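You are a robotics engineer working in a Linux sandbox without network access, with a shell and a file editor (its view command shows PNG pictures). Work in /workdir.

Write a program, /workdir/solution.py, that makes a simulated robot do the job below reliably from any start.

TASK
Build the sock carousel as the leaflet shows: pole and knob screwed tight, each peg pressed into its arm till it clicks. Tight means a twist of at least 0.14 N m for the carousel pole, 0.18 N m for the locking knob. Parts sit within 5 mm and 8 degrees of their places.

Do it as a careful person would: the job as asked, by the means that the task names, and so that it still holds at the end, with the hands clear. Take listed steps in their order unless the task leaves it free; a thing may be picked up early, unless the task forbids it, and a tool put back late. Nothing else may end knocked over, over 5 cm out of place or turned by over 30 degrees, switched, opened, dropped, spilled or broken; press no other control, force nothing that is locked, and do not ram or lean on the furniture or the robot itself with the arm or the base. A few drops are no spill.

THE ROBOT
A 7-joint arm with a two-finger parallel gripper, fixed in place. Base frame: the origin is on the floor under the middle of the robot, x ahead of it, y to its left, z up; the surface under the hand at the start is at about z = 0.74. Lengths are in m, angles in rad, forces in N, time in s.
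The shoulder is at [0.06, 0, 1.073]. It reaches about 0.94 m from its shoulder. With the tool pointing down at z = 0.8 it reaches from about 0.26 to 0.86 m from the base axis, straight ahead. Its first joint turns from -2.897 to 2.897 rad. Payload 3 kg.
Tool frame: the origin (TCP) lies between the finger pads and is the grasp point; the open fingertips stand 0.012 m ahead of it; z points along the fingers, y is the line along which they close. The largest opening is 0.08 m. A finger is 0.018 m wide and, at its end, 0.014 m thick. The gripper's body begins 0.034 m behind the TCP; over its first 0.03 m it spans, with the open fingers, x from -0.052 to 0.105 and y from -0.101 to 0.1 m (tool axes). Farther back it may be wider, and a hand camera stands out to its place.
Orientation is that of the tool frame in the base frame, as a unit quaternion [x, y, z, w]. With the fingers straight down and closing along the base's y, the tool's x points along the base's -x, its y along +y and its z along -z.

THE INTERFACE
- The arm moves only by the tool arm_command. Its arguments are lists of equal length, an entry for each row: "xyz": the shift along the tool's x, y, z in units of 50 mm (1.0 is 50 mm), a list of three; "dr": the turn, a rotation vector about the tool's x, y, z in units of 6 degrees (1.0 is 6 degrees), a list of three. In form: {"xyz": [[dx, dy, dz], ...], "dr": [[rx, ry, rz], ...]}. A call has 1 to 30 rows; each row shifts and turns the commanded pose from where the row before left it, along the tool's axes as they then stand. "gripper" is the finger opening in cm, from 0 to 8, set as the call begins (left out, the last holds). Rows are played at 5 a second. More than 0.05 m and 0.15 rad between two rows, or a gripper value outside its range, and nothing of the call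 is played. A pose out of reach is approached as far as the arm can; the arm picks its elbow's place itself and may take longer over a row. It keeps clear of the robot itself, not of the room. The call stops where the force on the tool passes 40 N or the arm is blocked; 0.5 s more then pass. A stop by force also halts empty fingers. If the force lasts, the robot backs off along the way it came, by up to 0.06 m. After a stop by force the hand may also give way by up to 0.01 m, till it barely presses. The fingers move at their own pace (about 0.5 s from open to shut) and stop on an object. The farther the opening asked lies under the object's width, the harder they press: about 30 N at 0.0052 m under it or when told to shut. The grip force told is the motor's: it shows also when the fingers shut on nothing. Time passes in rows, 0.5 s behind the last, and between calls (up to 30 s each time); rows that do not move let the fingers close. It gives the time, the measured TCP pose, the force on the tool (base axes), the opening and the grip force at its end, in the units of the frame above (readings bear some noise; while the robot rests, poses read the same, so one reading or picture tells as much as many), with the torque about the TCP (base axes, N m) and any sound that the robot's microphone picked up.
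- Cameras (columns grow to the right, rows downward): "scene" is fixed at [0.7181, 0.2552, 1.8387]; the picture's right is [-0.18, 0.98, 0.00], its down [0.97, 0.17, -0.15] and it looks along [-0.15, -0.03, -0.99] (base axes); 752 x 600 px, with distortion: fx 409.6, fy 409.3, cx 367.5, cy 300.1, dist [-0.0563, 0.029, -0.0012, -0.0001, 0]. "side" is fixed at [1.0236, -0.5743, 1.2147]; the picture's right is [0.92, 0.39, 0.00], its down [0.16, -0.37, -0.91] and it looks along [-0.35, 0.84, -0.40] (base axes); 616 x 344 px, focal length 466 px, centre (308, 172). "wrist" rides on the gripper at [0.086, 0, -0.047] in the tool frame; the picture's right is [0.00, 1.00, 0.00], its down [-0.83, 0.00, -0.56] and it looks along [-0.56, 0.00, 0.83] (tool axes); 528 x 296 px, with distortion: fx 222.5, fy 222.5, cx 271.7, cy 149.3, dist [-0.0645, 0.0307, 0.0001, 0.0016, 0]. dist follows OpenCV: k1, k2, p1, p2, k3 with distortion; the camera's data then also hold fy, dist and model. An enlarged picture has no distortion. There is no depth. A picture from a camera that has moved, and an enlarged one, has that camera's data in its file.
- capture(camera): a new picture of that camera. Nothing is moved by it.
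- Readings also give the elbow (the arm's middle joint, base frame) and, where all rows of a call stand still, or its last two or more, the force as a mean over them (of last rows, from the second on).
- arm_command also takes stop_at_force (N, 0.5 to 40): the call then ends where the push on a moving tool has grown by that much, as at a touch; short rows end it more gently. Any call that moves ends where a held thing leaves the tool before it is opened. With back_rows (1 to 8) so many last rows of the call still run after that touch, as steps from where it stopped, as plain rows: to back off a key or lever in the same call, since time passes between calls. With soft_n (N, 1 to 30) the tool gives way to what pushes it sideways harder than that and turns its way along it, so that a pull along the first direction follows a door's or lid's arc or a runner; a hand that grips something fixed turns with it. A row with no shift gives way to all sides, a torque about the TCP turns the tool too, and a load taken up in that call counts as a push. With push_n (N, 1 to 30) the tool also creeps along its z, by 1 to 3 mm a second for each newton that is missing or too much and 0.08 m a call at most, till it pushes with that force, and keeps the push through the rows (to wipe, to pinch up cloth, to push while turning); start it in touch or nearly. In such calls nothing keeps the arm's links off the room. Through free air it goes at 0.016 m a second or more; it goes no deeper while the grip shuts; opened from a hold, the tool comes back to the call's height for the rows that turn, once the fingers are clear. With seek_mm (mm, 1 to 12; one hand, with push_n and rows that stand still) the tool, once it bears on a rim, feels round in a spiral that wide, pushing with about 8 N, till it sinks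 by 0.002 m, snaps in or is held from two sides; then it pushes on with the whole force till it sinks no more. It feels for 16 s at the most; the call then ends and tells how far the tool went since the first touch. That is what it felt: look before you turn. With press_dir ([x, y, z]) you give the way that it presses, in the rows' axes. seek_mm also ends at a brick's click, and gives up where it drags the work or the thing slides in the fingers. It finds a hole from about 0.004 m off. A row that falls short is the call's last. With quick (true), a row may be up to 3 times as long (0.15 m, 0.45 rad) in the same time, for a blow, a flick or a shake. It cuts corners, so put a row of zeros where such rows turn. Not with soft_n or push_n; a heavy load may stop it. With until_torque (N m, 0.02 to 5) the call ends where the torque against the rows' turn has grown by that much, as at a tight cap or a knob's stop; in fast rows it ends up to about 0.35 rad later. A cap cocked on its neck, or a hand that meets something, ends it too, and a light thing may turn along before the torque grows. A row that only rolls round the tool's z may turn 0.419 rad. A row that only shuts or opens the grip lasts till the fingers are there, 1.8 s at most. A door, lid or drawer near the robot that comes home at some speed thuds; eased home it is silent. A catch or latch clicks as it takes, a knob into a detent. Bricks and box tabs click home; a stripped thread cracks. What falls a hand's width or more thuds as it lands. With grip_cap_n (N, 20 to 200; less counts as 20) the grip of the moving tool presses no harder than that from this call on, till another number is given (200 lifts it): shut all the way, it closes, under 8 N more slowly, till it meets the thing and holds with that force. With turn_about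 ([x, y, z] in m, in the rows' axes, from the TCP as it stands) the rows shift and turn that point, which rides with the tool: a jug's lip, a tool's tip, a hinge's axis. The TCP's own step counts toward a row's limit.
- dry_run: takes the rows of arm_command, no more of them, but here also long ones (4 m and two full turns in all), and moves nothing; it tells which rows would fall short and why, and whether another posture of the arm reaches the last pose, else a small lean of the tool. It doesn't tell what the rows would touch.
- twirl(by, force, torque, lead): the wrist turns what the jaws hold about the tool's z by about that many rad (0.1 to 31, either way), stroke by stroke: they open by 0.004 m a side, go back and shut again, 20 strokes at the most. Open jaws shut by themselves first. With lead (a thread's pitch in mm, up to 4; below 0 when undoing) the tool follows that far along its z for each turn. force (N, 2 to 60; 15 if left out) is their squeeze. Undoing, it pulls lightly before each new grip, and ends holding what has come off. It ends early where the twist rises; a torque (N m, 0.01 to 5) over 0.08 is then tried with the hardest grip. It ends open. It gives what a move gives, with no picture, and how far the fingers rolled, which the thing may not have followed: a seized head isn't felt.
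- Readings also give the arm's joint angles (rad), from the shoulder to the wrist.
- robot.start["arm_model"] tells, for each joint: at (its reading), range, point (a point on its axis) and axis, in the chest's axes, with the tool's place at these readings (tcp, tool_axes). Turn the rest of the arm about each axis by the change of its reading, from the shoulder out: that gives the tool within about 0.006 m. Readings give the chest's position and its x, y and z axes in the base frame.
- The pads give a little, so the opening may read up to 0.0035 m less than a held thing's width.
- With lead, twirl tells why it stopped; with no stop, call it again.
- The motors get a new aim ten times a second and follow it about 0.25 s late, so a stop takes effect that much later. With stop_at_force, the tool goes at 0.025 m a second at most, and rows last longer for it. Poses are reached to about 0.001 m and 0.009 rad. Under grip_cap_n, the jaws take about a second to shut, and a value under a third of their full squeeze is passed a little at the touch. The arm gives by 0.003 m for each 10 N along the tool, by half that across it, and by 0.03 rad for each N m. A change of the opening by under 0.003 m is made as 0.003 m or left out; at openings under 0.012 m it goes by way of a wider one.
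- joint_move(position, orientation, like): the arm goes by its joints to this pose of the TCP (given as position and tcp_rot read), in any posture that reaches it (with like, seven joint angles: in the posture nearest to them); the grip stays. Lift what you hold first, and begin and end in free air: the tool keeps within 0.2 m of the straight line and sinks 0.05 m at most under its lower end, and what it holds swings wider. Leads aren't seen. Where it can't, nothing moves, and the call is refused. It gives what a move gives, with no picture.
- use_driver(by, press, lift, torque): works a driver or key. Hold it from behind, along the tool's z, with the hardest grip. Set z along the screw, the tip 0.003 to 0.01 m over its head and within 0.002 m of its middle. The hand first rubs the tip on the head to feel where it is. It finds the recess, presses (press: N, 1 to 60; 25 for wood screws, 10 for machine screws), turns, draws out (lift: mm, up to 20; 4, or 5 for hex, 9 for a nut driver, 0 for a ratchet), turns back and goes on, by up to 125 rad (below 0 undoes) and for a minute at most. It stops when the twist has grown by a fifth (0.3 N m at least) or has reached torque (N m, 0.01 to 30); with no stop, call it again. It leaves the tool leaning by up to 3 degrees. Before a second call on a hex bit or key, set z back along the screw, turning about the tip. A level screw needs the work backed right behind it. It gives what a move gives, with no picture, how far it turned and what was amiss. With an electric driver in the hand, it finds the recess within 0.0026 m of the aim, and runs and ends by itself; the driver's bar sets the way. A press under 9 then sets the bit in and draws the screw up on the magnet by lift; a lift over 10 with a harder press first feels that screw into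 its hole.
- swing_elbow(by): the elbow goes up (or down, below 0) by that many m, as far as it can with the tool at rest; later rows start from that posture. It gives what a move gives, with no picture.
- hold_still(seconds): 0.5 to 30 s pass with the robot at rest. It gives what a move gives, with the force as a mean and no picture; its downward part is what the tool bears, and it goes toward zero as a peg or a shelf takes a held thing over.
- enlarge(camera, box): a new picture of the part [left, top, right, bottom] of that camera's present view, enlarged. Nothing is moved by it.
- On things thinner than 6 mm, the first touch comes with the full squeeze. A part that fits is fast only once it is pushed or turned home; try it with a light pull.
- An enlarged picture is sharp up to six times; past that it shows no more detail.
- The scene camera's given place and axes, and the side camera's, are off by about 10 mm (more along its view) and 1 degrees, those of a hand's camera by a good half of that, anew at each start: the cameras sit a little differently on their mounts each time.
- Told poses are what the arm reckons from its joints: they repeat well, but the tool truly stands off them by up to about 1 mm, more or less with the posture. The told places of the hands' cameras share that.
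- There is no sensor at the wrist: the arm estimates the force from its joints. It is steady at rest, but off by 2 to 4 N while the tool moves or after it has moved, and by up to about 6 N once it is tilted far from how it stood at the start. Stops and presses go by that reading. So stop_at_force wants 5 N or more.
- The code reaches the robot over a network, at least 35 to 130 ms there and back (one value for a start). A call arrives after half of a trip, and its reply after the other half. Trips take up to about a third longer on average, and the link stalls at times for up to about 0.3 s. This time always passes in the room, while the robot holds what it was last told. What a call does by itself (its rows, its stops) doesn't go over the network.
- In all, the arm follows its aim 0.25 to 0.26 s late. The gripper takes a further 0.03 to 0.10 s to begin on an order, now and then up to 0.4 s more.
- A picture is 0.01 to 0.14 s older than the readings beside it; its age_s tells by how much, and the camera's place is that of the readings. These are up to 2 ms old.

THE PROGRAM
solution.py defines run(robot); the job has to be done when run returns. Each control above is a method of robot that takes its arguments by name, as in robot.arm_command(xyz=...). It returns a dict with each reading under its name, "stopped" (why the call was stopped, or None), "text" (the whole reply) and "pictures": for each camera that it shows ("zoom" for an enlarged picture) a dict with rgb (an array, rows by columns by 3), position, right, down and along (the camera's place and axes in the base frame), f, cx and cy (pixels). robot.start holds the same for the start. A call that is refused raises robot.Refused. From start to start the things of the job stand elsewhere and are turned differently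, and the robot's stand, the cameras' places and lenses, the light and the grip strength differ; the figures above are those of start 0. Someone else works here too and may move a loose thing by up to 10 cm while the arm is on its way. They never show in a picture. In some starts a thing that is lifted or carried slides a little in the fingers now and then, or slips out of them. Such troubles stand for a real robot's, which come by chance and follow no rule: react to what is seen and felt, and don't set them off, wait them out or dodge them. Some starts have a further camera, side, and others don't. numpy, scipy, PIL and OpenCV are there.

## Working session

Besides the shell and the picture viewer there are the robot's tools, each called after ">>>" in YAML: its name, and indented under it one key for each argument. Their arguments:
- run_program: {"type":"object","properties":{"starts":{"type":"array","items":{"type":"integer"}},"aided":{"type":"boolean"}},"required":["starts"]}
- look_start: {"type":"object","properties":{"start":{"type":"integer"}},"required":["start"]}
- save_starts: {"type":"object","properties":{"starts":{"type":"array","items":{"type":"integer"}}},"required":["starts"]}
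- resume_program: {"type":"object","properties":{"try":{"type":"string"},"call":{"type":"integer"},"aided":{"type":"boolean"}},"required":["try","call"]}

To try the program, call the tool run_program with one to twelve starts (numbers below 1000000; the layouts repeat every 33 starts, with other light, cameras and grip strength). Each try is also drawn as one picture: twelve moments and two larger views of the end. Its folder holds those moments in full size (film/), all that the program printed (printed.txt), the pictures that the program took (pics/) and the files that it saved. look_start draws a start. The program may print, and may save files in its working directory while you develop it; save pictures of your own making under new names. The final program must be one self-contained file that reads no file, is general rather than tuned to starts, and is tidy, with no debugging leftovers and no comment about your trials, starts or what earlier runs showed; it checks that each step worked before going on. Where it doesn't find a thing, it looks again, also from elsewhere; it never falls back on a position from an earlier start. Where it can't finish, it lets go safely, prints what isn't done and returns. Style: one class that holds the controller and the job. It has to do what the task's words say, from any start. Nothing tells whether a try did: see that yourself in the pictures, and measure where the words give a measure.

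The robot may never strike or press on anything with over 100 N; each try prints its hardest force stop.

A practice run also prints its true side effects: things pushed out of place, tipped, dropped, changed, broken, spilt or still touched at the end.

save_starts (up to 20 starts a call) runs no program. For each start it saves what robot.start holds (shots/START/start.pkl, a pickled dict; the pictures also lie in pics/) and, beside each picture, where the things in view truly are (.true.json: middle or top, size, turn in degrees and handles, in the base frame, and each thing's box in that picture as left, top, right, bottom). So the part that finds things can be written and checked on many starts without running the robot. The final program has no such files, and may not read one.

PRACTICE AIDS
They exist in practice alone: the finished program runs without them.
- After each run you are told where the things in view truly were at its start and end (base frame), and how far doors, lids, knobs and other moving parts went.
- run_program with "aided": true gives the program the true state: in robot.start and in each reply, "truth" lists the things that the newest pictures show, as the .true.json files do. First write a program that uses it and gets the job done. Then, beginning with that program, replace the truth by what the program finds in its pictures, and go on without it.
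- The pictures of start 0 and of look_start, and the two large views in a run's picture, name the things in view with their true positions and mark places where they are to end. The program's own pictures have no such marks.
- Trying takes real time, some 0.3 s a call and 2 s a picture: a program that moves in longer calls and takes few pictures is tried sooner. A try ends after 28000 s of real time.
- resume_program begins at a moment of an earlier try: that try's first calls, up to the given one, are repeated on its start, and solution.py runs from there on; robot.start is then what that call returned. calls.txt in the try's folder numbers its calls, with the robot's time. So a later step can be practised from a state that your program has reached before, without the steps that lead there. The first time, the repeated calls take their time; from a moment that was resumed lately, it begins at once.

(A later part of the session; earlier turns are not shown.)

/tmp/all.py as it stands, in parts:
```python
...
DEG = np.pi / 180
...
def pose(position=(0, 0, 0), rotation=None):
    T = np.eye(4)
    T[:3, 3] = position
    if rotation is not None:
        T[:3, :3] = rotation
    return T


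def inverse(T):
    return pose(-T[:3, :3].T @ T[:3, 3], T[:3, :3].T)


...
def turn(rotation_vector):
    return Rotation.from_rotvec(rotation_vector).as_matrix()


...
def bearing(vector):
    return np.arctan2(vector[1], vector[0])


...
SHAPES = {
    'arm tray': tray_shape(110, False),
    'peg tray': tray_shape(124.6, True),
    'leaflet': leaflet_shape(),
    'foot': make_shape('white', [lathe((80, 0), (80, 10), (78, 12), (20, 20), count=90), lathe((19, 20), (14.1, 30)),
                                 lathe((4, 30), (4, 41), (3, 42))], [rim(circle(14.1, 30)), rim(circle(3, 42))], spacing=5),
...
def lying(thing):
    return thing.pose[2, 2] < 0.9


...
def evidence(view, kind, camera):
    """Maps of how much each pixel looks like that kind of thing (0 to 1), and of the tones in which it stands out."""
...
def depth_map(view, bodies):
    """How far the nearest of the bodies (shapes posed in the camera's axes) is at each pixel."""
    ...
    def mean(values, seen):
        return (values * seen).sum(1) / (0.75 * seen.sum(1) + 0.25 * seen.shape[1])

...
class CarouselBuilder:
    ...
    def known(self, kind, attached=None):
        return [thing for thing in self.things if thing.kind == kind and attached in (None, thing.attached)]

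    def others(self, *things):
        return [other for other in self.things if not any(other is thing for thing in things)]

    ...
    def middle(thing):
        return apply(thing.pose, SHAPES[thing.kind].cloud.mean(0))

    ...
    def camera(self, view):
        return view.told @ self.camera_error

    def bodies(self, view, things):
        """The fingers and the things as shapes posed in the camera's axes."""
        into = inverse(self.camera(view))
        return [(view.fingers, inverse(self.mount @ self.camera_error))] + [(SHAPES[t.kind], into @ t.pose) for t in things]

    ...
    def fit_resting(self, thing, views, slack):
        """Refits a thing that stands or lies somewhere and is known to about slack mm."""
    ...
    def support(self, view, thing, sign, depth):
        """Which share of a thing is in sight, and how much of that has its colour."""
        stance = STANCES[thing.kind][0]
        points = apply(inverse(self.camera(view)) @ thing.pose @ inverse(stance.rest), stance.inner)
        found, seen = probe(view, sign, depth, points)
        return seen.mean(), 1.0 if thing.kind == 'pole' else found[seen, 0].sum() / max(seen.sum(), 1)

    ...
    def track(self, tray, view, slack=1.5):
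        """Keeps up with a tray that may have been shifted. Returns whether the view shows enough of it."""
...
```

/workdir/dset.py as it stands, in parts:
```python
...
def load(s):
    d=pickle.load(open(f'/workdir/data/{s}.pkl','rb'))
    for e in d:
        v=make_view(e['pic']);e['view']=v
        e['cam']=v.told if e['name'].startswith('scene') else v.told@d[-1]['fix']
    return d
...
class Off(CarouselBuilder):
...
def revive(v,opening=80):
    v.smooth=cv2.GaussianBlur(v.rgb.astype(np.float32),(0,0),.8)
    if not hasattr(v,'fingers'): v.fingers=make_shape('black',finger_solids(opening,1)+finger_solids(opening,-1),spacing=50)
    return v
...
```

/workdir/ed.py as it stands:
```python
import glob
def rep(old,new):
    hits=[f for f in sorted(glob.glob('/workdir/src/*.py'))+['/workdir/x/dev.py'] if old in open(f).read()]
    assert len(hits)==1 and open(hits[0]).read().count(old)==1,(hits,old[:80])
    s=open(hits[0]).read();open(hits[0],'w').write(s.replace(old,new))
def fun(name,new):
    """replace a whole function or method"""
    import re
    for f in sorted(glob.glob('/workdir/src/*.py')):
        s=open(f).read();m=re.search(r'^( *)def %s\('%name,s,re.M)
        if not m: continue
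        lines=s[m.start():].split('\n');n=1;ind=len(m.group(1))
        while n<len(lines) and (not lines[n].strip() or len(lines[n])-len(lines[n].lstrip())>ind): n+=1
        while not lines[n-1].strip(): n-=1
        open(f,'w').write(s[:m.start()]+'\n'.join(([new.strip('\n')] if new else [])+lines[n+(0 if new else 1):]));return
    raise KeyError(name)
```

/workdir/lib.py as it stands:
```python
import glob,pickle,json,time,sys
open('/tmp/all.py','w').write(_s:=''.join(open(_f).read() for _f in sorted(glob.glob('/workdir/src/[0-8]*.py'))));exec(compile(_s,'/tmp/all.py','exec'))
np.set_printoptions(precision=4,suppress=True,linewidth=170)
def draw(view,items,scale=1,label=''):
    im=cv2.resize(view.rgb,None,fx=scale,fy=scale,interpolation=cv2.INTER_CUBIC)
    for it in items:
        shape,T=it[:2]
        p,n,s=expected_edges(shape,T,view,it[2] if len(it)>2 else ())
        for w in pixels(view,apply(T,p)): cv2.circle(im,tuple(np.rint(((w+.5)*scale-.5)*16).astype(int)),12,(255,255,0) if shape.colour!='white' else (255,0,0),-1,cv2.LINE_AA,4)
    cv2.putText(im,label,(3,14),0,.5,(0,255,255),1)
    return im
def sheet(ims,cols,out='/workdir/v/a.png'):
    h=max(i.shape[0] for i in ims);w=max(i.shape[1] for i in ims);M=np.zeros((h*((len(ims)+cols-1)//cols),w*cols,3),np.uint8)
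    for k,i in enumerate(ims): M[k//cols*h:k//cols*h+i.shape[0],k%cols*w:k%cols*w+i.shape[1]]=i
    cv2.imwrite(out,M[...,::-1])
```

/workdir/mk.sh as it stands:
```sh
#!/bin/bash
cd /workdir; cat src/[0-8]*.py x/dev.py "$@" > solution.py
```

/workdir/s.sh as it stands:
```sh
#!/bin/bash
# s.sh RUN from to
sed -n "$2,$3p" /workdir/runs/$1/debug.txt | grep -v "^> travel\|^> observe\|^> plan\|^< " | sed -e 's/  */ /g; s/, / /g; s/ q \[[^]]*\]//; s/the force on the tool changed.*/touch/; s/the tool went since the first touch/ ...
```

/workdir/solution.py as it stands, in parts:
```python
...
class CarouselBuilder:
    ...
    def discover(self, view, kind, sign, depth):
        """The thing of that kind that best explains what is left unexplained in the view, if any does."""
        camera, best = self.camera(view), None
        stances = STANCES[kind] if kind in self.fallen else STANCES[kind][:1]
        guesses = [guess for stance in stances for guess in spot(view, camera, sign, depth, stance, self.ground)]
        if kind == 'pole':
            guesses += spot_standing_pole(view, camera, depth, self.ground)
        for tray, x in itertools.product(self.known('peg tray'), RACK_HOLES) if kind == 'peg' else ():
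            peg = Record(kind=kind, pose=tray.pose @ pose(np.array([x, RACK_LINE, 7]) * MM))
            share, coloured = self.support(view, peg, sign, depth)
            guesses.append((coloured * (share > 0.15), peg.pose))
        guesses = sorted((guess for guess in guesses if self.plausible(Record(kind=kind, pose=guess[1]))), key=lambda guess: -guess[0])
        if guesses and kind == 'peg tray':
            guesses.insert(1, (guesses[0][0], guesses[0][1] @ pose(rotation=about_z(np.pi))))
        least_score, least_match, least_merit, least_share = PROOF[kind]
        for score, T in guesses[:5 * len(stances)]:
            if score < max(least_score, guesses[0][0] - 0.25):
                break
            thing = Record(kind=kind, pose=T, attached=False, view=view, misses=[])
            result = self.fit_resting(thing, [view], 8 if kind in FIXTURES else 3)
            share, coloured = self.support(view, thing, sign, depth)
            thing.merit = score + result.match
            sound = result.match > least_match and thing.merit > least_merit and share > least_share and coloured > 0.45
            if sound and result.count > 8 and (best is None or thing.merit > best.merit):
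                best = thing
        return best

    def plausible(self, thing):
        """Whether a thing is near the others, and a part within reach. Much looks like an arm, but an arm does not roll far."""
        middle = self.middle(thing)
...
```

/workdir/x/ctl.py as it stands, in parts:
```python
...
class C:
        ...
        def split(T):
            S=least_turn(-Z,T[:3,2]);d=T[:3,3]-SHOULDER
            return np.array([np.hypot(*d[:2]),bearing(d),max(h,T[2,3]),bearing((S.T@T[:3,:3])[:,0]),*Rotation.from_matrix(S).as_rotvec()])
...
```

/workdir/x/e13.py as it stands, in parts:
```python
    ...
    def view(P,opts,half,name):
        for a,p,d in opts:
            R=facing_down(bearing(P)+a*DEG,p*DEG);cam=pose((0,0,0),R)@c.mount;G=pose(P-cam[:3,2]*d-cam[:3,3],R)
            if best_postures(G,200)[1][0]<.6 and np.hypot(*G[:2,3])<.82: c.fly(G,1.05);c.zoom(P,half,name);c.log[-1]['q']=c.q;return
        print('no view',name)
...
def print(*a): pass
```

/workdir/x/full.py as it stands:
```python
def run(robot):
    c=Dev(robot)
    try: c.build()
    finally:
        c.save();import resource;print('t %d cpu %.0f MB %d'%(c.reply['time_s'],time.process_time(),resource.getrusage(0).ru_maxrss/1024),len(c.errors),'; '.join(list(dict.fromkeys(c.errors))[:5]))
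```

View /workdir/v/a.png

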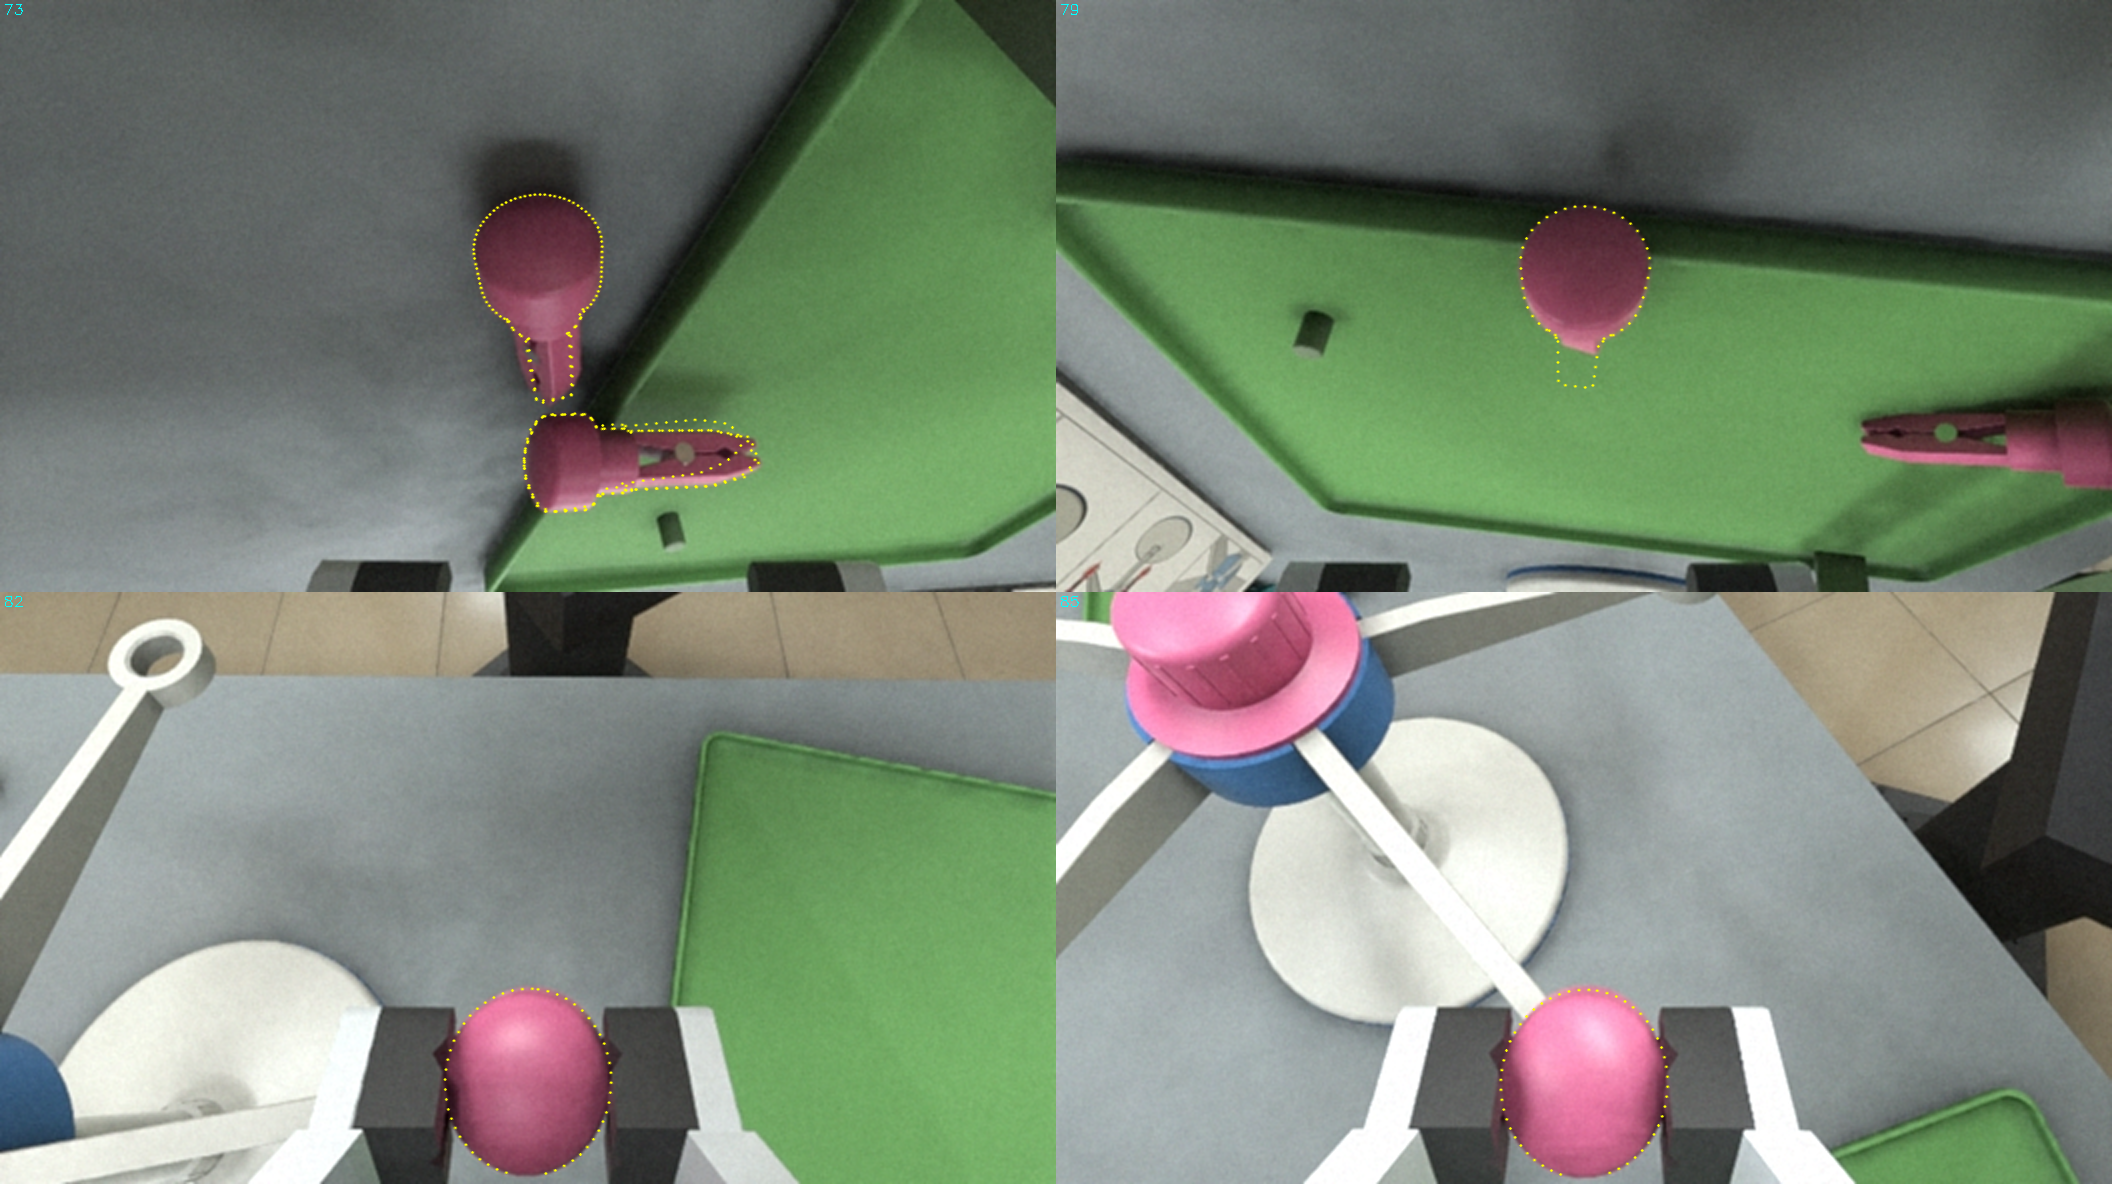

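```bash
cd /workdir && cat > /tmp/e.py <<'E'
from ed import *
fun('confirm','''
    def confirm(self, view, thing, sign, depth):
        """Refits a thing to a new view. Returns the trust in it, 0 to 1."""
        if self.support(view, thing, sign, depth)[0] < 0.4:
            return 1.0
        before = thing.pose
        result = self.fit_resting(thing, [view], 4)
        if result.count < 15:
            thing.pose = before
            return 1.0
        match = self.refine_lying(thing, view, result.match) if lying(thing) else result.match
        thing.view = view
        return min(match, 0.3 + 2 * self.support(view, thing, sign, depth)[1])

    def refine_lying(self, thing, view, match):
        """Betters a lying thing's fit: from other tilts while it is poor, then with its last view if that agrees. Returns the match."""
        best = first = thing.pose
        pivot = pose(SHAPES[thing.kind].cloud.mean(0))
        for tilt in (0, -9 * DEG, 9 * DEG):
            if 0.55 < match < 0.9:
                thing.pose = first @ pivot @ pose(rotation=turn(tilt * Y)) @ inverse(pivot)
                other = self.fit_resting(thing, [view], 4).match
                match, best = (other, thing.pose) if other > match else (match, best)
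        thing.pose = best
        if np.any(self.fit_resting(thing, [thing.view, view], 2).matches < (0.65, match - 0.1)):
            thing.pose = best
        return match
''')
E
PYTHONPATH=$PYTHONPATH:. python3 /tmp/e.py; ./mk.sh x/full.py; cat > /tmp/t.py <<'E'
from dset import *
for run,look,at in (('036_start82',84,(795,115,759)),('036_start82',95,(697,242,755)),('038_start82',79,(795,115,759))):
    L=pickle.load(open(f'runs/{run}/log.pkl','rb'));e=L[look];v=revive(e['view']);c=Off(e['error'])
    c.things=[Record(kind=k,pose=T,attached=False,misses=[],view=revive(L[10]['view'])) for k,T in e['things']]
    c.track(c.known('peg tray')[0],v)
    t=min(c.known('peg'),key=lambda t:np.linalg.norm(c.middle(t)*1e3-at))
    tr=c.confirm(v,t,evidence(v,'peg',c.camera(v)),depth_map(v,c.bodies(v,c.others(t))))
    print(tr,np.round(t.pose[:3,3]*1e3,1),np.round(c.middle(t)*1e3,1),'tilt %.1f bear %.1f'%(np.arccos(t.pose[2,2])/DEG,bearing(t.pose[:3,2])/DEG))
E
OMP_NUM_THREADS=1 PYTHONPATH=$PYTHONPATH:. python3 /tmp/t.py; grep -n "^@" runs/038_start83/debug.txt | sed -n 4,10p; n=$(grep -n "^! pick" runs/038_start99/debug.txt | head -1 | cut -d: -f1); ./s.sh 038_start99 $((n-7)) $((n+8)) | cut -c1-150
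```

```text
0.9787234042553191 [768.  137.5 749.2] [794.8 113.3 760.1] tilt 73.1 bear -41.8
0.9836065573770492 [693.1 276.7 748.8] [693.5 239.3 754.3] tilt 81.7 bear -89.2
1.0 [767.8 138.  749.2] [794.2 113.4 760. ] tilt 73.4 bear -42.7
279:@ 97 advance hub 0
320:@ 115 advance arm 0
367:@ 137 advance arm 0
413:@ 159 advance arm 0
464:@ 185 advance arm 0
523:@ 216 advance arm 1
565:@ 238 advance arm 2
 fit peg [20 25] match [0.88 0.99] n 87 [-0.1 0. 0.1] [ -1.2 -2.7 -0.9 -27. ] at [907.6 -25.9 750.8] tilt 82.0
 fit peg [25] match [0.98] n 62 [-0.2 -0.1 0.6] [ 1.1 0.7 2.2 -4.1] at [974.5 39. 750.8] tilt 81.9
 fit peg [20 25] match [0.84 1. ] n 81 [-0.1 0.1 -0.4] [ 0.6 0.3 -0.1 -4.2] at [974.3 39.1 750.1] tilt 81.4
 plan peg [918. 10. 756.] c4.7 slant 38 lean 0 w25 o39 rough stage 2 in_hand [-42.9 24.5 -11.4]
 .122 361.1 [919.7 20.3 825.3] F [0.4 -0.2 -2.3] Mz -0.21 o 0.0384
 .123 362.3 [918.8 19.4 826.8] F [0.0 0.2 -0.8] Mz -0.28 o 0.0384 out of reach approached as far as the arm can: row 2 (row 2: joint 2 7 at its end (1
! pick RuntimeError('the hand was stopped on its way')
@ 123 advance arm 1
> pick peg
 plan peg [918. 10. 756.] c4.9 slant 38 lean 0 w25 o39 rough stage 2 in_hand [-42.9 24.5 -11.4]
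 .124 365.2 [918.8 20.6 826.7] F [0.7 -0.5 -0.8] Mz -0.26 o 0.0384 out of reach approached as far as the arm can: row 1
 .125 372.8 [854.9 141.8 861.9] F [1.1 0.0 -0.1] Mz 0.03 o 0.0384
```

```bash
cd /workdir && cat > /tmp/e.py <<'E'
from ed import *
rep('''            thing.merit = score + result.match
''','''            thing.match, thing.merit = result.match, score + result.match
''')
rep('''                best = thing
        return best
''','''                best = thing
        if best and lying(best):
            self.refine_lying(best, view, best.match)
        return best
''')
E
PYTHONPATH=$PYTHONPATH:. python3 /tmp/e.py; ./mk.sh x/full.py; python3 -m pyflakes solution.py 2>&1 | head
```

```text
python3.13: No module named pyflakes
```

>>> run_program:
  starts: [83,102,106,107,108,109,110,111,112,113]

```text
start 83: the program ran to its end; ended at 1060 s after 451 calls; force stops 0; side effects: none; picture: runs/039_start83/film.png
truly, at the start (base frame, m): weighted carousel foot middle [0.472, 0.352, 0.761], turned -48.0 degrees; slotted hub middle [0.744, 0.26, 0.764], turned -30.0 degrees; carousel arm middle [0.206, 0.389, 0.755], turned -27.0 degrees; carousel arm middle [0.231, 0.439, 0.755], turned -27.0 degrees; carousel arm middle [0.256, 0.489, 0.755], turned -27.0 degrees; carousel arm middle [0.281, 0.539, 0.755], turned -27.0 degrees; carousel arm middle [0.306, 0.589, 0.755], turned -27.0 degrees; carousel pole middle [0.836, 0.193, 0.759], turned 110.0 degrees; locking knob middle [0.805, 0.132, 0.76], turned -12.0 degrees; swivel peg middle [0.605, 0.121, 0.777], turned -30.0 degrees; swivel peg middle [0.648, 0.096, 0.777], turned -30.0 degrees; swivel peg middle [0.721, 0.153, 0.752], turned 71.0 degrees; swivel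 peg middle [0.843, 0.063, 0.749], turned -19.0 degrees; swivel peg middle [0.778, 0.02, 0.777], turned -30.0 degrees; green arm tray middle [0.256, 0.489, 0.746], turned -27.0 degrees
truly, at the end (base frame, m): weighted carousel foot middle [0.472, 0.352, 0.761], turned -48.0 degrees; slotted hub middle [0.472, 0.352, 0.91], turned 5.0 degrees; carousel arm middle [0.554, 0.358, 0.904], turned 4.0 degrees; carousel arm middle [0.504, 0.276, 0.904], turned -68.0 degrees; carousel arm middle [0.403, 0.396, 0.904], turned 148.0 degrees; carousel arm middle [0.492, 0.432, 0.904], turned 76.0 degrees; carousel arm middle [0.41, 0.299, 0.904], turned -139.0 degrees; carousel pole middle [0.472, 0.352, 0.856], turned 1.0 degrees; locking knob middle [0.472, 0.352, 0.933], turned -28.0 degrees; swivel peg middle [0.609, 0.362, 0.885], turned 155.0 degrees; swivel peg middle [0.506, 0.485, 0.885], turned 133.0 degrees; swivel peg middle [0.356, 0.424, 0.885], turned 88.0 degrees; swivel peg middle [0.369, 0.264, 0.885], turned -143.0 degrees; swivel peg middle [0.524, 0.226, 0.885], turned 160.0 degrees
The carousel is built.
t 1059 cpu 190 MB 281 3 pick@258: the arm is not in the fingers; pick@340: the arm is not in the fingers; insert@686: the arm is not seen in its place

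start 102: the program ran to its end; ended at 984 s after 444 calls; force stops 0; side effects: none; picture: runs/039_start102/film.png
truly, at the start (base frame, m): weighted carousel foot middle [0.442, 0.372, 0.761], turned 133.0 degrees; slotted hub middle [0.669, 0.248, 0.764], turned -50.0 degrees; carousel arm middle [0.212, 0.47, 0.755], turned -33.0 degrees; carousel arm middle [0.242, 0.516, 0.755], turned -33.0 degrees; carousel arm middle [0.273, 0.563, 0.755], turned -33.0 degrees; carousel arm middle [0.304, 0.61, 0.755], turned -33.0 degrees; carousel arm middle [0.334, 0.657, 0.755], turned -33.0 degrees; carousel pole middle [0.743, 0.141, 0.759], turned 96.0 degrees; locking knob middle [0.631, 0.138, 0.76], turned -50.0 degrees; swivel peg middle [0.491, 0.164, 0.777], turned -50.0 degrees; swivel peg middle [0.524, 0.125, 0.777], turned -50.0 degrees; swivel peg middle [0.685, 0.178, 0.752], turned 118.0 degrees; swivel peg middle [0.63, 0.063, 0.752], turned 122.0 degrees; swivel peg middle [0.665, 0.056, 0.753], turned 154.0 degrees; green arm tray middle [0.273, 0.563, 0.746], turned -33.0 degrees
truly, at the end (base frame, m): weighted carousel foot middle [0.442, 0.372, 0.761], turned 132.0 degrees; slotted hub middle [0.441, 0.372, 0.91], turned 10.0 degrees; carousel arm middle [0.385, 0.312, 0.904], turned -133.0 degrees; carousel arm middle [0.368, 0.408, 0.904], turned 154.0 degrees; carousel arm middle [0.523, 0.386, 0.904], turned 10.0 degrees; carousel arm middle [0.453, 0.453, 0.904], turned 83.0 degrees; carousel arm middle [0.481, 0.299, 0.904], turned -61.0 degrees; carousel pole middle [0.442, 0.372, 0.856], turned 29.0 degrees; locking knob middle [0.442, 0.372, 0.933], turned 51.0 degrees; swivel peg middle [0.46, 0.507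, 0.885], turned -167.0 degrees; swivel peg middle [0.576, 0.396, 0.885], turned 160.0 degrees; swivel peg middle [0.319, 0.432, 0.885], turned 80.0 degrees; swivel peg middle [0.347, 0.273, 0.885], turned -49.0 degrees; swivel peg middle [0.507, 0.252, 0.885], turned -133.0 degrees
The carousel is built.
t 984 cpu 137 MB 277 1 pick@389: the fingers did not close on the arm

start 106: the program ran to its end; ended at 1237 s after 498 calls; force stops 0; side effects: none; picture: runs/039_start106/film.png
truly, at the start (base frame, m): weighted carousel foot middle [0.484, 0.411, 0.761], turned 4.0 degrees; slotted hub middle [0.716, 0.292, 0.764], turned 85.0 degrees; carousel arm middle [0.179, 0.394, 0.755], turned -33.0 degrees; carousel arm middle [0.21, 0.441, 0.755], turned -33.0 degrees; carousel arm middle [0.24, 0.488, 0.755], turned -33.0 degrees; carousel arm middle [0.271, 0.535, 0.755], turned -33.0 degrees; carousel arm middle [0.302, 0.582, 0.755], turned -33.0 degrees; carousel pole middle [0.843, 0.233, 0.83], turned -36.0 degrees; locking knob middle [0.755, 0.176, 0.76], turned 33.0 degrees; swivel peg middle [0.585, 0.167, 0.777], turned -36.0 degrees; swivel peg middle [0.625, 0.137, 0.777], turned -36.0 degrees; swivel peg middle [0.802, 0.121, 0.752], turned -144.0 degrees; swivel peg middle [0.84, 0.172, 0.752], turned -141.0 degrees; swivel peg middle [0.72, 0.039, 0.752], turned -35.0 degrees; green arm tray middle [0.24, 0.488, 0.746], turned -33.0 degrees
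truly, at the end (base frame, m): weighted carousel foot middle [0.483, 0.41, 0.761], turned 2.0 degrees; slotted hub middle [0.484, 0.41, 0.91], turned -127.0 degrees; carousel arm middle [0.485, 0.493, 0.904], turned 89.0 degrees; carousel arm middle [0.562, 0.434, 0.904], turned 17.0 degrees; carousel arm middle [0.406, 0.437, 0.904], turned 162.0 degrees; carousel arm middle [0.53, 0.343, 0.904], turned -55.0 degrees; carousel arm middle [0.435, 0.344, 0.904], turned -126.0 degrees; carousel pole middle [0.483, 0.41, 0.856], turned 175.0 degrees; locking knob middle [0.483, 0.41, 0.933], turned 75.0 degrees; swivel peg middle [0.614, 0.451, 0.885], turned -3.0 degrees; swivel peg middle [0.486, 0.547, 0.885], turned -127.0 degrees; swivel peg middle [0.354, 0.454, 0.885], turned 47.0 degrees; swivel peg middle [0.562, 0.298, 0.885], turned 0.0 degrees; swivel peg middle [0.402, 0.301, 0.885], turned -21.0 degrees
The carousel is built.
t 1236 cpu 244 MB 297 4 pick@249: the arm is not in the fingers; insert@313: the arm is not seen in the fingers; insert@318: the arm is not seen in the fingers; pick@1083: the peg had to be pushed free

start 107: the program ran to its end; ended at 1064 s after 468 calls; force stops 0; side effects: none; picture: runs/039_start107/film.png
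truly, at the start (base frame, m): weighted carousel foot middle [0.51, 0.287, 0.761], turned 120.0 degrees; slotted hub middle [0.723, 0.342, 0.76], turned -131.0 degrees; carousel arm middle [0.164, 0.362, 0.755], turned -52.0 degrees; carousel arm middle [0.207, 0.397, 0.755], turned -52.0 degrees; carousel arm middle [0.251, 0.432, 0.755], turned -52.0 degrees; carousel arm middle [0.295, 0.467, 0.755], turned -52.0 degrees; carousel arm middle [0.339, 0.501, 0.755], turned -52.0 degrees; carousel pole middle [0.886, 0.16, 0.83], turned -33.0 degrees; locking knob middle [0.752, 0.097, 0.76], turned -108.0 degrees; swivel peg middle [0.632, 0.079, 0.777], turned -33.0 degrees; swivel peg middle [0.675, 0.052, 0.777], turned -33.0 degrees; swivel peg middle [0.856, 0.059, 0.752], turned -115.0 degrees; swivel peg middle [0.839, 0.014, 0.753], turned 54.0 degrees; swivel peg middle [0.82, 0.136, 0.752], turned 121.0 degrees; green arm tray middle [0.251, 0.432, 0.746], turned -52.0 degrees
truly, at the end (base frame, m): weighted carousel foot middle [0.51, 0.287, 0.761], turned 116.0 degrees; slotted hub middle [0.51, 0.287, 0.91], turned -139.0 degrees; carousel arm middle [0.44, 0.329, 0.904], turned 150.0 degrees; carousel arm middle [0.449, 0.232, 0.904], turned -138.0 degrees; carousel arm middle [0.543, 0.211, 0.904], turned -67.0 degrees; carousel arm middle [0.529, 0.367, 0.904], turned 77.0 degrees; carousel arm middle [0.592, 0.294, 0.904], turned 5.0 degrees; carousel pole middle [0.51, 0.287, 0.856], turned 157.0 degrees; locking knob middle [0.51, 0.287, 0.933], turned -80.0 degrees; swivel peg middle [0.541, 0.42, 0.885], turned 149.0 degrees; swivel peg middle [0.646, 0.299, 0.885], turned -9.0 degrees; swivel peg middle [0.393, 0.356, 0.885], turned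 42.0 degrees; swivel peg middle [0.408, 0.196, 0.885], turned -68.0 degrees; swivel peg middle [0.564, 0.161, 0.885], turned -11.0 degrees
The carousel is built.
t 1064 cpu 163 MB 281 2 travel@331: the arm is not in the fingers; check_seated@339: the arm has not stayed in its place

start 108: the program ran to its end; ended at 1379 s after 503 calls; force stops 0; side effects: none; picture: runs/039_start108/film.png
truly, at the start (base frame, m): weighted carousel foot middle [0.386, 0.582, 0.761], turned -85.0 degrees; slotted hub middle [0.57, 0.478, 0.764], turned -22.0 degrees; carousel arm middle [0.091, 0.582, 0.755], turned -7.0 degrees; carousel arm middle [0.099, 0.638, 0.755], turned -7.0 degrees; carousel arm middle [0.106, 0.694, 0.755], turned -7.0 degrees; carousel arm middle [0.113, 0.749, 0.755], turned -7.0 degrees; carousel arm middle [0.12, 0.805, 0.755], turned -7.0 degrees; carousel pole middle [0.669, 0.361, 0.759], turned -83.0 degrees; locking knob middle [0.565, 0.38, 0.76], turned 61.0 degrees; swivel peg middle [0.453, 0.321, 0.777], turned -22.0 degrees; swivel peg middle [0.499, 0.302, 0.777], turned -22.0 degrees; swivel peg middle [0.557, 0.301, 0.752], turned -22.0 degrees; swivel peg middle [0.768, 0.388, 0.749], turned 129.0 degrees; swivel peg middle [0.669, 0.427, 0.752], turned -34.0 degrees; green arm tray middle [0.106, 0.694, 0.746], turned -7.0 degrees
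truly, at the end (base frame, m): weighted carousel foot middle [0.385, 0.582, 0.761], turned -86.0 degrees; slotted hub middle [0.385, 0.582, 0.91], turned 99.0 degrees; carousel arm middle [0.304, 0.595, 0.904], turned 171.0 degrees; carousel arm middle [0.444, 0.525, 0.904], turned -44.0 degrees; carousel arm middle [0.371, 0.663, 0.904], turned 100.0 degrees; carousel arm middle [0.458, 0.62, 0.904], turned 27.0 degrees; carousel arm middle [0.348, 0.509, 0.904], turned -117.0 degrees; carousel pole middle [0.385, 0.582, 0.856], turned -1.0 degrees; locking knob middle [0.385, 0.582, 0.933], turned 73.0 degrees; swivel peg middle [0.482, 0.486, 0.885], turned -163.0 degrees; swivel peg middle [0.25, 0.604, 0.885], turned -44.0 degrees; swivel peg middle [0.323, 0.461, 0.885], turned -23.0 degrees; swivel peg middle [0.361, 0.717, 0.885], turned 95.0 degrees; swivel peg middle [0.507, 0.644, 0.885], turned -54.0 degrees; green peg tray middle [0.583, 0.38, 0.767], turned -22.0 degrees
The carousel is built.
t 1379 cpu 360 MB 282 1 pick@163: the pole had to be pushed free

start 109: the program ran to its end; ended at 943 s after 426 calls; force stops 0; side effects: none; picture: runs/039_start109/film.png
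truly, at the start (base frame, m): weighted carousel foot middle [0.633, 0.331, 0.761], turned -121.0 degrees; slotted hub middle [0.864, 0.213, 0.764], turned -99.0 degrees; carousel arm middle [0.349, 0.476, 0.755], turned -53.0 degrees; carousel arm middle [0.394, 0.509, 0.755], turned -53.0 degrees; carousel arm middle [0.439, 0.542, 0.755], turned -53.0 degrees; carousel arm middle [0.484, 0.576, 0.755], turned -53.0 degrees; carousel arm middle [0.529, 0.609, 0.755], turned -53.0 degrees; carousel pole middle [0.918, 0.074, 0.759], turned 80.0 degrees; locking knob middle [0.809, 0.089, 0.76], turned -139.0 degrees; swivel peg middle [0.687, 0.112, 0.777], turned -57.0 degrees; swivel peg middle [0.714, 0.07, 0.777], turned -57.0 degrees; swivel peg middle [0.845, -0.036, 0.756], turned 117.0 degrees; swivel peg middle [0.768, -0.014, 0.777], turned -57.0 degrees; swivel peg middle [0.86, 0.025, 0.752], turned 99.0 degrees
truly, at the end (base frame, m): weighted carousel foot middle [0.631, 0.332, 0.761], turned -123.0 degrees; slotted hub middle [0.631, 0.332, 0.91], turned -2.0 degrees; carousel arm middle [0.562, 0.287, 0.904], turned -147.0 degrees; carousel arm middle [0.567, 0.383, 0.904], turned 141.0 degrees; carousel arm middle [0.66, 0.409, 0.904], turned 70.0 degrees; carousel arm middle [0.652, 0.252, 0.904], turned -75.0 degrees; carousel arm middle [0.713, 0.327, 0.904], turned -4.0 degrees; carousel pole middle [0.631, 0.332, 0.856], turned -46.0 degrees; locking knob middle [0.631, 0.332, 0.933], turned 45.0 degrees; swivel peg middle [0.517, 0.257, 0.885], turned 175.0 degrees; swivel peg middle [0.666, 0.2, 0.885], turned 2.0 degrees; swivel peg middle [0.678, 0.46, 0.885], turned 127.0 degrees; swivel peg middle [0.768, 0.323, 0.885], turned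 76.0 degrees; swivel peg middle [0.525, 0.417, 0.885], turned 100.0 degrees
The carousel is built.
t 943 cpu 94 MB 275 0

start 110: the program ran to its end; ended at 993 s after 422 calls; force stops 0; side effects: none; picture: runs/039_start110/film.png
truly, at the start (base frame, m): weighted carousel foot middle [0.469, 0.413, 0.761], turned -177.0 degrees; slotted hub middle [0.719, 0.306, 0.764], turned -113.0 degrees; carousel arm middle [0.162, 0.455, 0.755], turned -26.0 degrees; carousel arm middle [0.186, 0.505, 0.755], turned -26.0 degrees; carousel arm middle [0.211, 0.556, 0.755], turned -26.0 degrees; carousel arm middle [0.235, 0.606, 0.755], turned -26.0 degrees; carousel arm middle [0.259, 0.657, 0.755], turned -26.0 degrees; carousel pole middle [0.845, 0.197, 0.83], turned -8.0 degrees; locking knob middle [0.704, 0.1, 0.76], turned 51.0 degrees; swivel peg middle [0.581, 0.135, 0.777], turned -27.0 degrees; swivel peg middle [0.626, 0.113, 0.777], turned -27.0 degrees; swivel peg middle [0.77, 0.097, 0.753], turned 20.0 degrees; swivel peg middle [0.807, 0.227, 0.752], turned 172.0 degrees; swivel peg middle [0.775, 0.198, 0.752], turned -2.0 degrees; green arm tray middle [0.211, 0.556, 0.746], turned -26.0 degrees
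truly, at the end (base frame, m): weighted carousel foot middle [0.468, 0.414, 0.761], turned 175.0 degrees; slotted hub middle [0.467, 0.414, 0.91], turned 11.0 degrees; carousel arm middle [0.548, 0.43, 0.904], turned 12.0 degrees; carousel arm middle [0.508, 0.342, 0.904], turned -60.0 degrees; carousel arm middle [0.477, 0.495, 0.904], turned 83.0 degrees; carousel arm middle [0.411, 0.354, 0.904], turned -133.0 degrees; carousel arm middle [0.393, 0.449, 0.904], turned 155.0 degrees; carousel pole middle [0.468, 0.414, 0.856], turned 120.0 degrees; locking knob middle [0.468, 0.414, 0.933], turned 46.0 degrees; swivel peg middle [0.483, 0.549, 0.885], turned 169.0 degrees; swivel peg middle [0.601, 0.441, 0.885], turned 69.0 degrees; swivel peg middle [0.536, 0.295, 0.885], turned 128.0 degrees; swivel peg middle [0.373, 0.315, 0.885], turned -33.0 degrees; swivel peg middle [0.344, 0.472, 0.885], turned 45.0 degrees
The carousel is built.
t 993 cpu 148 MB 281 0

start 111: the program ran to its end; ended at 1213 s after 473 calls; force stops 0; side effects: none; picture: runs/039_start111/film.png
truly, at the start (base frame, m): weighted carousel foot middle [0.598, 0.294, 0.761], turned -176.0 degrees; slotted hub middle [0.778, 0.214, 0.764], turned 78.0 degrees; carousel arm middle [0.315, 0.307, 0.755], turned -7.0 degrees; carousel arm middle [0.322, 0.363, 0.755], turned -7.0 degrees; carousel arm middle [0.329, 0.418, 0.755], turned -7.0 degrees; carousel arm middle [0.336, 0.474, 0.755], turned -7.0 degrees; carousel arm middle [0.344, 0.53, 0.755], turned -7.0 degrees; carousel pole middle [0.907, 0.092, 0.759], turned 55.0 degrees; locking knob middle [0.853, 0.142, 0.76], turned 68.0 degrees; swivel peg middle [0.648, 0.072, 0.777], turned -34.0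 degrees; swivel peg middle [0.69, 0.044, 0.777], turned -34.0 degrees; swivel peg middle [0.869, 0.019, 0.756], turned 130.0 degrees; swivel peg middle [0.81, 0.056, 0.752], turned 165.0 degrees; swivel peg middle [0.885, -0.054, 0.748], turned 154.0 degrees
truly, at the end (base frame, m): weighted carousel foot middle [0.597, 0.293, 0.761], turned -177.0 degrees; slotted hub middle [0.597, 0.294, 0.91], turned -146.0 degrees; carousel arm middle [0.532, 0.345, 0.904], turned 142.0 degrees; carousel arm middle [0.528, 0.248, 0.904], turned -146.0 degrees; carousel arm middle [0.619, 0.214, 0.904], turned -74.0 degrees; carousel arm middle [0.679, 0.291, 0.904], turned -1.0 degrees; carousel arm middle [0.626, 0.371, 0.904], turned 70.0 degrees; carousel pole middle [0.597, 0.293, 0.856], turned -45.0 degrees; locking knob middle [0.597, 0.293, 0.933], turned -111.0 degrees; swivel peg middle [0.733, 0.29, 0.885], turned 133.0 degrees; swivel peg middle [0.645, 0.422, 0.885], turned -179.0 degrees; swivel peg middle [0.483, 0.218, 0.885], turned 108.0 degrees; swivel peg middle [0.489, 0.378, 0.885], turned 45.0 degrees; swivel peg middle [0.634, 0.162, 0.885], turned -42.0 degrees
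The carousel is built.
t 1212 cpu 285 MB 285 1 pick@105: the pole is not in the fingers

start 112: the program ran to its end; ended at 1455 s after 514 calls; force stops 0; side effects: none; picture: runs/039_start112/film.png
truly, at the start (base frame, m): weighted carousel foot middle [0.339, 0.63, 0.761], turned -44.0 degrees; slotted hub middle [0.6, 0.587, 0.764], turned -23.0 degrees; carousel arm middle [0.068, 0.563, 0.755], turned -7.0 degrees; carousel arm middle [0.075, 0.619, 0.755], turned -7.0 degrees; carousel arm middle [0.081, 0.674, 0.755], turned -7.0 degrees; carousel arm middle [0.088, 0.73, 0.755], turned -7.0 degrees; carousel arm middle [0.095, 0.785, 0.755], turned -7.0 degrees; carousel pole middle [0.71, 0.46, 0.759], turned -81.0 degrees; locking knob middle [0.637, 0.486, 0.76], turned -2.0 degrees; swivel peg middle [0.524, 0.4, 0.777], turned -2.0 degrees; swivel peg middle [0.574, 0.398, 0.777], turned -2.0 degrees; swivel peg middle [0.686, 0.364, 0.756], turned 73.0 degrees; swivel peg middle [0.667, 0.43, 0.752], turned -180.0 degrees; swivel peg middle [0.725, 0.547, 0.752], turned -106.0 degrees; green arm tray middle [0.081, 0.674, 0.746], turned -7.0 degrees
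truly, at the end (base frame, m): weighted carousel foot middle [0.339, 0.63, 0.761], turned -44.0 degrees; slotted hub middle [0.34, 0.63, 0.91], turned 166.0 degrees; carousel arm middle [0.391, 0.566, 0.904], turned -51.0 degrees; carousel arm middle [0.26, 0.651, 0.904], turned 164.0 degrees; carousel arm middle [0.416, 0.66, 0.904], turned 22.0 degrees; carousel arm middle [0.335, 0.712, 0.904], turned 93.0 degrees; carousel arm middle [0.295, 0.561, 0.904], turned -123.0 degrees; carousel pole middle [0.339, 0.63, 0.856], turned 3.0 degrees; locking knob middle [0.339, 0.63, 0.933], turned -122.0 degrees; swivel peg middle [0.467, 0.68, 0.885], turned -122.0 degrees; swivel peg middle [0.333, 0.766, 0.885], turned -125.0 degrees; swivel peg middle [0.207, 0.666, 0.885], turned 152.0 degrees; swivel peg middle [0.265, 0.515, 0.885], turned 151.0 degrees; swivel peg middle [0.426, 0.524, 0.885], turned -6.0 degrees; green peg tray middle [0.625, 0.5, 0.767], turned -2.0 degrees
The carousel is built.
t 1455 cpu 542 MB 294 5 pick@101: the fingers met something; pick@154: the pole had to be pushed free; pick@228: the fingers met something; pick@686: the arm is not in the fingers; travel@1321: the peg is not in the fingers

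start 113: the program ran to its end; ended at 1023 s after 435 calls; force stops 0; side effects: none; picture: runs/039_start113/film.png
truly, at the start (base frame, m): weighted carousel foot middle [0.486, 0.475, 0.761], turned 98.0 degrees; slotted hub middle [0.699, 0.322, 0.764], turned -42.0 degrees; carousel arm middle [0.179, 0.573, 0.755], turned -42.0 degrees; carousel arm middle [0.217, 0.615, 0.755], turned -42.0 degrees; carousel arm middle [0.254, 0.657, 0.755], turned -42.0 degrees; carousel arm middle [0.291, 0.699, 0.755], turned -42.0 degrees; carousel arm middle [0.329, 0.74, 0.755], turned -42.0 degrees; carousel pole middle [0.798, 0.253, 0.83], turned -42.0 degrees; locking knob middle [0.728, 0.189, 0.76], turned 136.0 degrees; swivel peg middle [0.535, 0.214, 0.777], turned -42.0 degrees; swivel peg middle [0.572, 0.18, 0.777], turned -42.0 degrees; swivel peg middle [0.689, 0.238, 0.752], turned 81.0 degrees; swivel peg middle [0.815, 0.218, 0.753], turned 155.0 degrees; swivel peg middle [0.739, 0.275, 0.752], turned 65.0 degrees; green arm tray middle [0.254, 0.657, 0.746], turned -42.0 degrees
truly, at the end (base frame, m): weighted carousel foot middle [0.488, 0.473, 0.761], turned 94.0 degrees; slotted hub middle [0.488, 0.474, 0.91], turned -57.0 degrees; carousel arm middle [0.411, 0.503, 0.904], turned 159.0 degrees; carousel arm middle [0.532, 0.404, 0.904], turned -58.0 degrees; carousel arm middle [0.493, 0.556, 0.904], turned 86.0 degrees; carousel arm middle [0.567, 0.494, 0.904], turned 15.0 degrees; carousel arm middle [0.436, 0.41, 0.904], turned -129.0 degrees; carousel pole middle [0.488, 0.473, 0.856], turned -165.0 degrees; locking knob middle [0.488, 0.473, 0.933], turned -87.0 degrees; swivel peg middle [0.62,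 0.508, 0.885], turned -27.0 degrees; swivel peg middle [0.496, 0.61, 0.885], turned 73.0 degrees; swivel peg middle [0.36, 0.523, 0.885], turned 160.0 degrees; swivel peg middle [0.401, 0.368, 0.885], turned -103.0 degrees; swivel peg middle [0.561, 0.358, 0.885], turned -33.0 degrees
The carousel is built.
t 1022 cpu 185 MB 274 0
```

```bash
cd /workdir && grep -n "^@" runs/038_start82/debug.txt | sed -n 8,13p;  grep -n "^@" runs/036_start82/debug.txt | sed -n 9,12p; grep -n "^@" runs/039_start83/debug.txt | grep "peg" | head -3; printf 'def run(robot):\n    robot.hold_still(seconds=0.5)\n' > solution.py
```

```text
409:@ 191 advance arm 0
453:@ 214 advance knob 0
494:@ 234 advance knob 0
536:@ 259 advance peg 0
581:@ 279 advance peg 0
603:@ 289 advance peg 0
459:@ 217 advance knob 0
500:@ 237 advance knob 0
539:@ 259 advance peg 0
584:@ 279 advance peg 0
584:@ 268 advance peg 0
634:@ 285 advance peg 1
657:@ 297 advance peg 0
```

>>> resume_program:
  try: "038_start82"
  call: 259

```text
start 82: the program ran to its end; ended at 607 s after 1 calls; force stops 0; side effects: none; picture: runs/040_start82/film.png
truly, at the start (base frame, m): weighted carousel foot middle [0.45, 0.385, 0.761], turned 40.0 degrees; slotted hub middle [0.736, 0.283, 0.764], turned 16.0 degrees; carousel arm middle [0.104, 0.447, 0.755], turned -45.0 degrees; carousel arm middle [0.143, 0.487, 0.755], turned -45.0 degrees; carousel arm middle [0.183, 0.526, 0.755], turned -45.0 degrees; carousel arm middle [0.223, 0.566, 0.755], turned -45.0 degrees; carousel arm middle [0.262, 0.605, 0.755], turned -45.0 degrees; carousel pole middle [0.806, 0.202, 0.83], turned -44.0 degrees; locking knob middle [0.705, 0.187, 0.76], turned -147.0 degrees; swivel peg middle [0.541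, 0.171, 0.777], turned -44.0 degrees; swivel peg middle [0.578, 0.136, 0.777], turned -44.0 degrees; swivel peg middle [0.788, 0.12, 0.759], turned 48.0 degrees; swivel peg middle [0.789, 0.066, 0.749], turned -30.0 degrees; swivel peg middle [0.672, 0.08, 0.752], turned 81.0 degrees; green peg tray middle [0.686, 0.178, 0.767], turned -44.0 degrees
truly, at the end (base frame, m): weighted carousel foot middle [0.45, 0.385, 0.761], turned 40.0 degrees; slotted hub middle [0.45, 0.385, 0.91], turned 12.0 degrees; carousel arm middle [0.396, 0.323, 0.904], turned -131.0 degrees; carousel arm middle [0.493, 0.315, 0.904], turned -59.0 degrees; carousel arm middle [0.375, 0.418, 0.905], turned 157.0 degrees; carousel arm middle [0.458, 0.467, 0.905], turned 85.0 degrees; carousel arm middle [0.53, 0.403, 0.905], turned 13.0 degrees; carousel pole middle [0.45, 0.385, 0.856], turned -178.0 degrees; locking knob middle [0.45, 0.385, 0.933], turned 102.0 degrees; swivel peg middle [0.541, 0.171, 0.777], turned -44.0 degrees; swivel peg middle [0.578, 0.136, 0.777], turned -44.0 degrees; swivel peg middle [0.788, 0.119, 0.759], turned 48.0 degrees; swivel peg middle [0.789, 0.066, 0.749], turned -30.0 degrees; swivel peg middle [0.672, 0.08, 0.752], turned 81.0 degrees
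```

```bash
cd /workdir && ./mk.sh x/full.py; cat > /tmp/st.py <<'E'
import glob,re,numpy as np
for f in sorted(glob.glob('runs/03[89]*/debug.txt')):
    s=open(f).read()
    for seg in s.split('> tighten_pole')[1:]:
        seg=re.split(r'\n(?:@|> twirl)',seg)[0]
        rows=re.findall(r'Mz (\S+) o (\S+)',seg)
        k=[i for i,(m,o) in enumerate(rows) if 0.028<float(o)<0.036]
        if not k: continue
        base=np.mean([float(m) for m,o in rows[k[0]-4:k[0]]])
        print(f.split('/')[1],' '.join('%d'%round(100*(float(rows[i][0])-base)) for i in k))
E
python3 /tmp/st.py; grep -h "twirl" runs/038_start82/calls.txt | cut -c1-420; grep -h "fingers rolled" runs/038_start82/debug.txt | sed 's/ q \[[^]]*\]//' | cut -c1-330; ls *.md NOTES* 2>/dev/null
```

```text
038_start100 -9 -1 3 10 3 5 12 39 12 13 22 30 32
038_start101 1 8 -1 1 4 16 10 6 -3 52 57
038_start103 -4 34 28 36 40
038_start104 -6 -1 0 15 12 8 10 64
038_start105 -7 43 35 57 58
038_start69 13 6 24 21 25 40
038_start82 8 -4 8 16 11 8 22 16 15 36 52
038_start83 0 48 52 57 51
038_start85 -2 84 60 58 57
038_start99 4 5 14 18 6 29 12 44
039_start102 0 16 10 20 13 6 8 30 65
039_start106 13 22 20 14 10 28 21 8 47
039_start107 -1 -3 -14 24 6 6 -4 10 37 50
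039_start108 -28 27 10 -15 25 21 28 1 57
039_start109 1 12 9 11 33 45
039_start110 11 32 41 30 38
039_start111 -1 9 31 47 63
039_start112 -2 15 16 28 36
039_start113 6 57 57 61 38
039_start83 -12 2 6 19 29 42
57 169.2 s twirl
66 194.9 s twirl
243 507.4 s twirl
254 601.3 s twirl
   .57 169.2 [450.1 385.2 922.6] F [-0.9, 0.7, -0.6] Mz 0.0 o 0.0198 fingers rolled: 19.722 strokes: 7
   .66 194.9 [449.6 385.4 921.6] F [-0.3, -0.5, 0.4] Mz -0.06 o 0.0198 fingers rolled: 5.096 strokes: 2
   .243 507.4 [450.7 384.6 942.8] F [0.9, 0.7, 1.1] Mz -0.1 o 0.0579 fingers rolled: 18.85 strokes: 7
   .254 601.3 [450.2 384.2 938.5] F [-0.1, -0.1, -0.2] Mz -0.11 o 0.0572 fingers rolled: 18.71 strokes: 8 stopped: the twist at the wrist rose to the torque asked for
```

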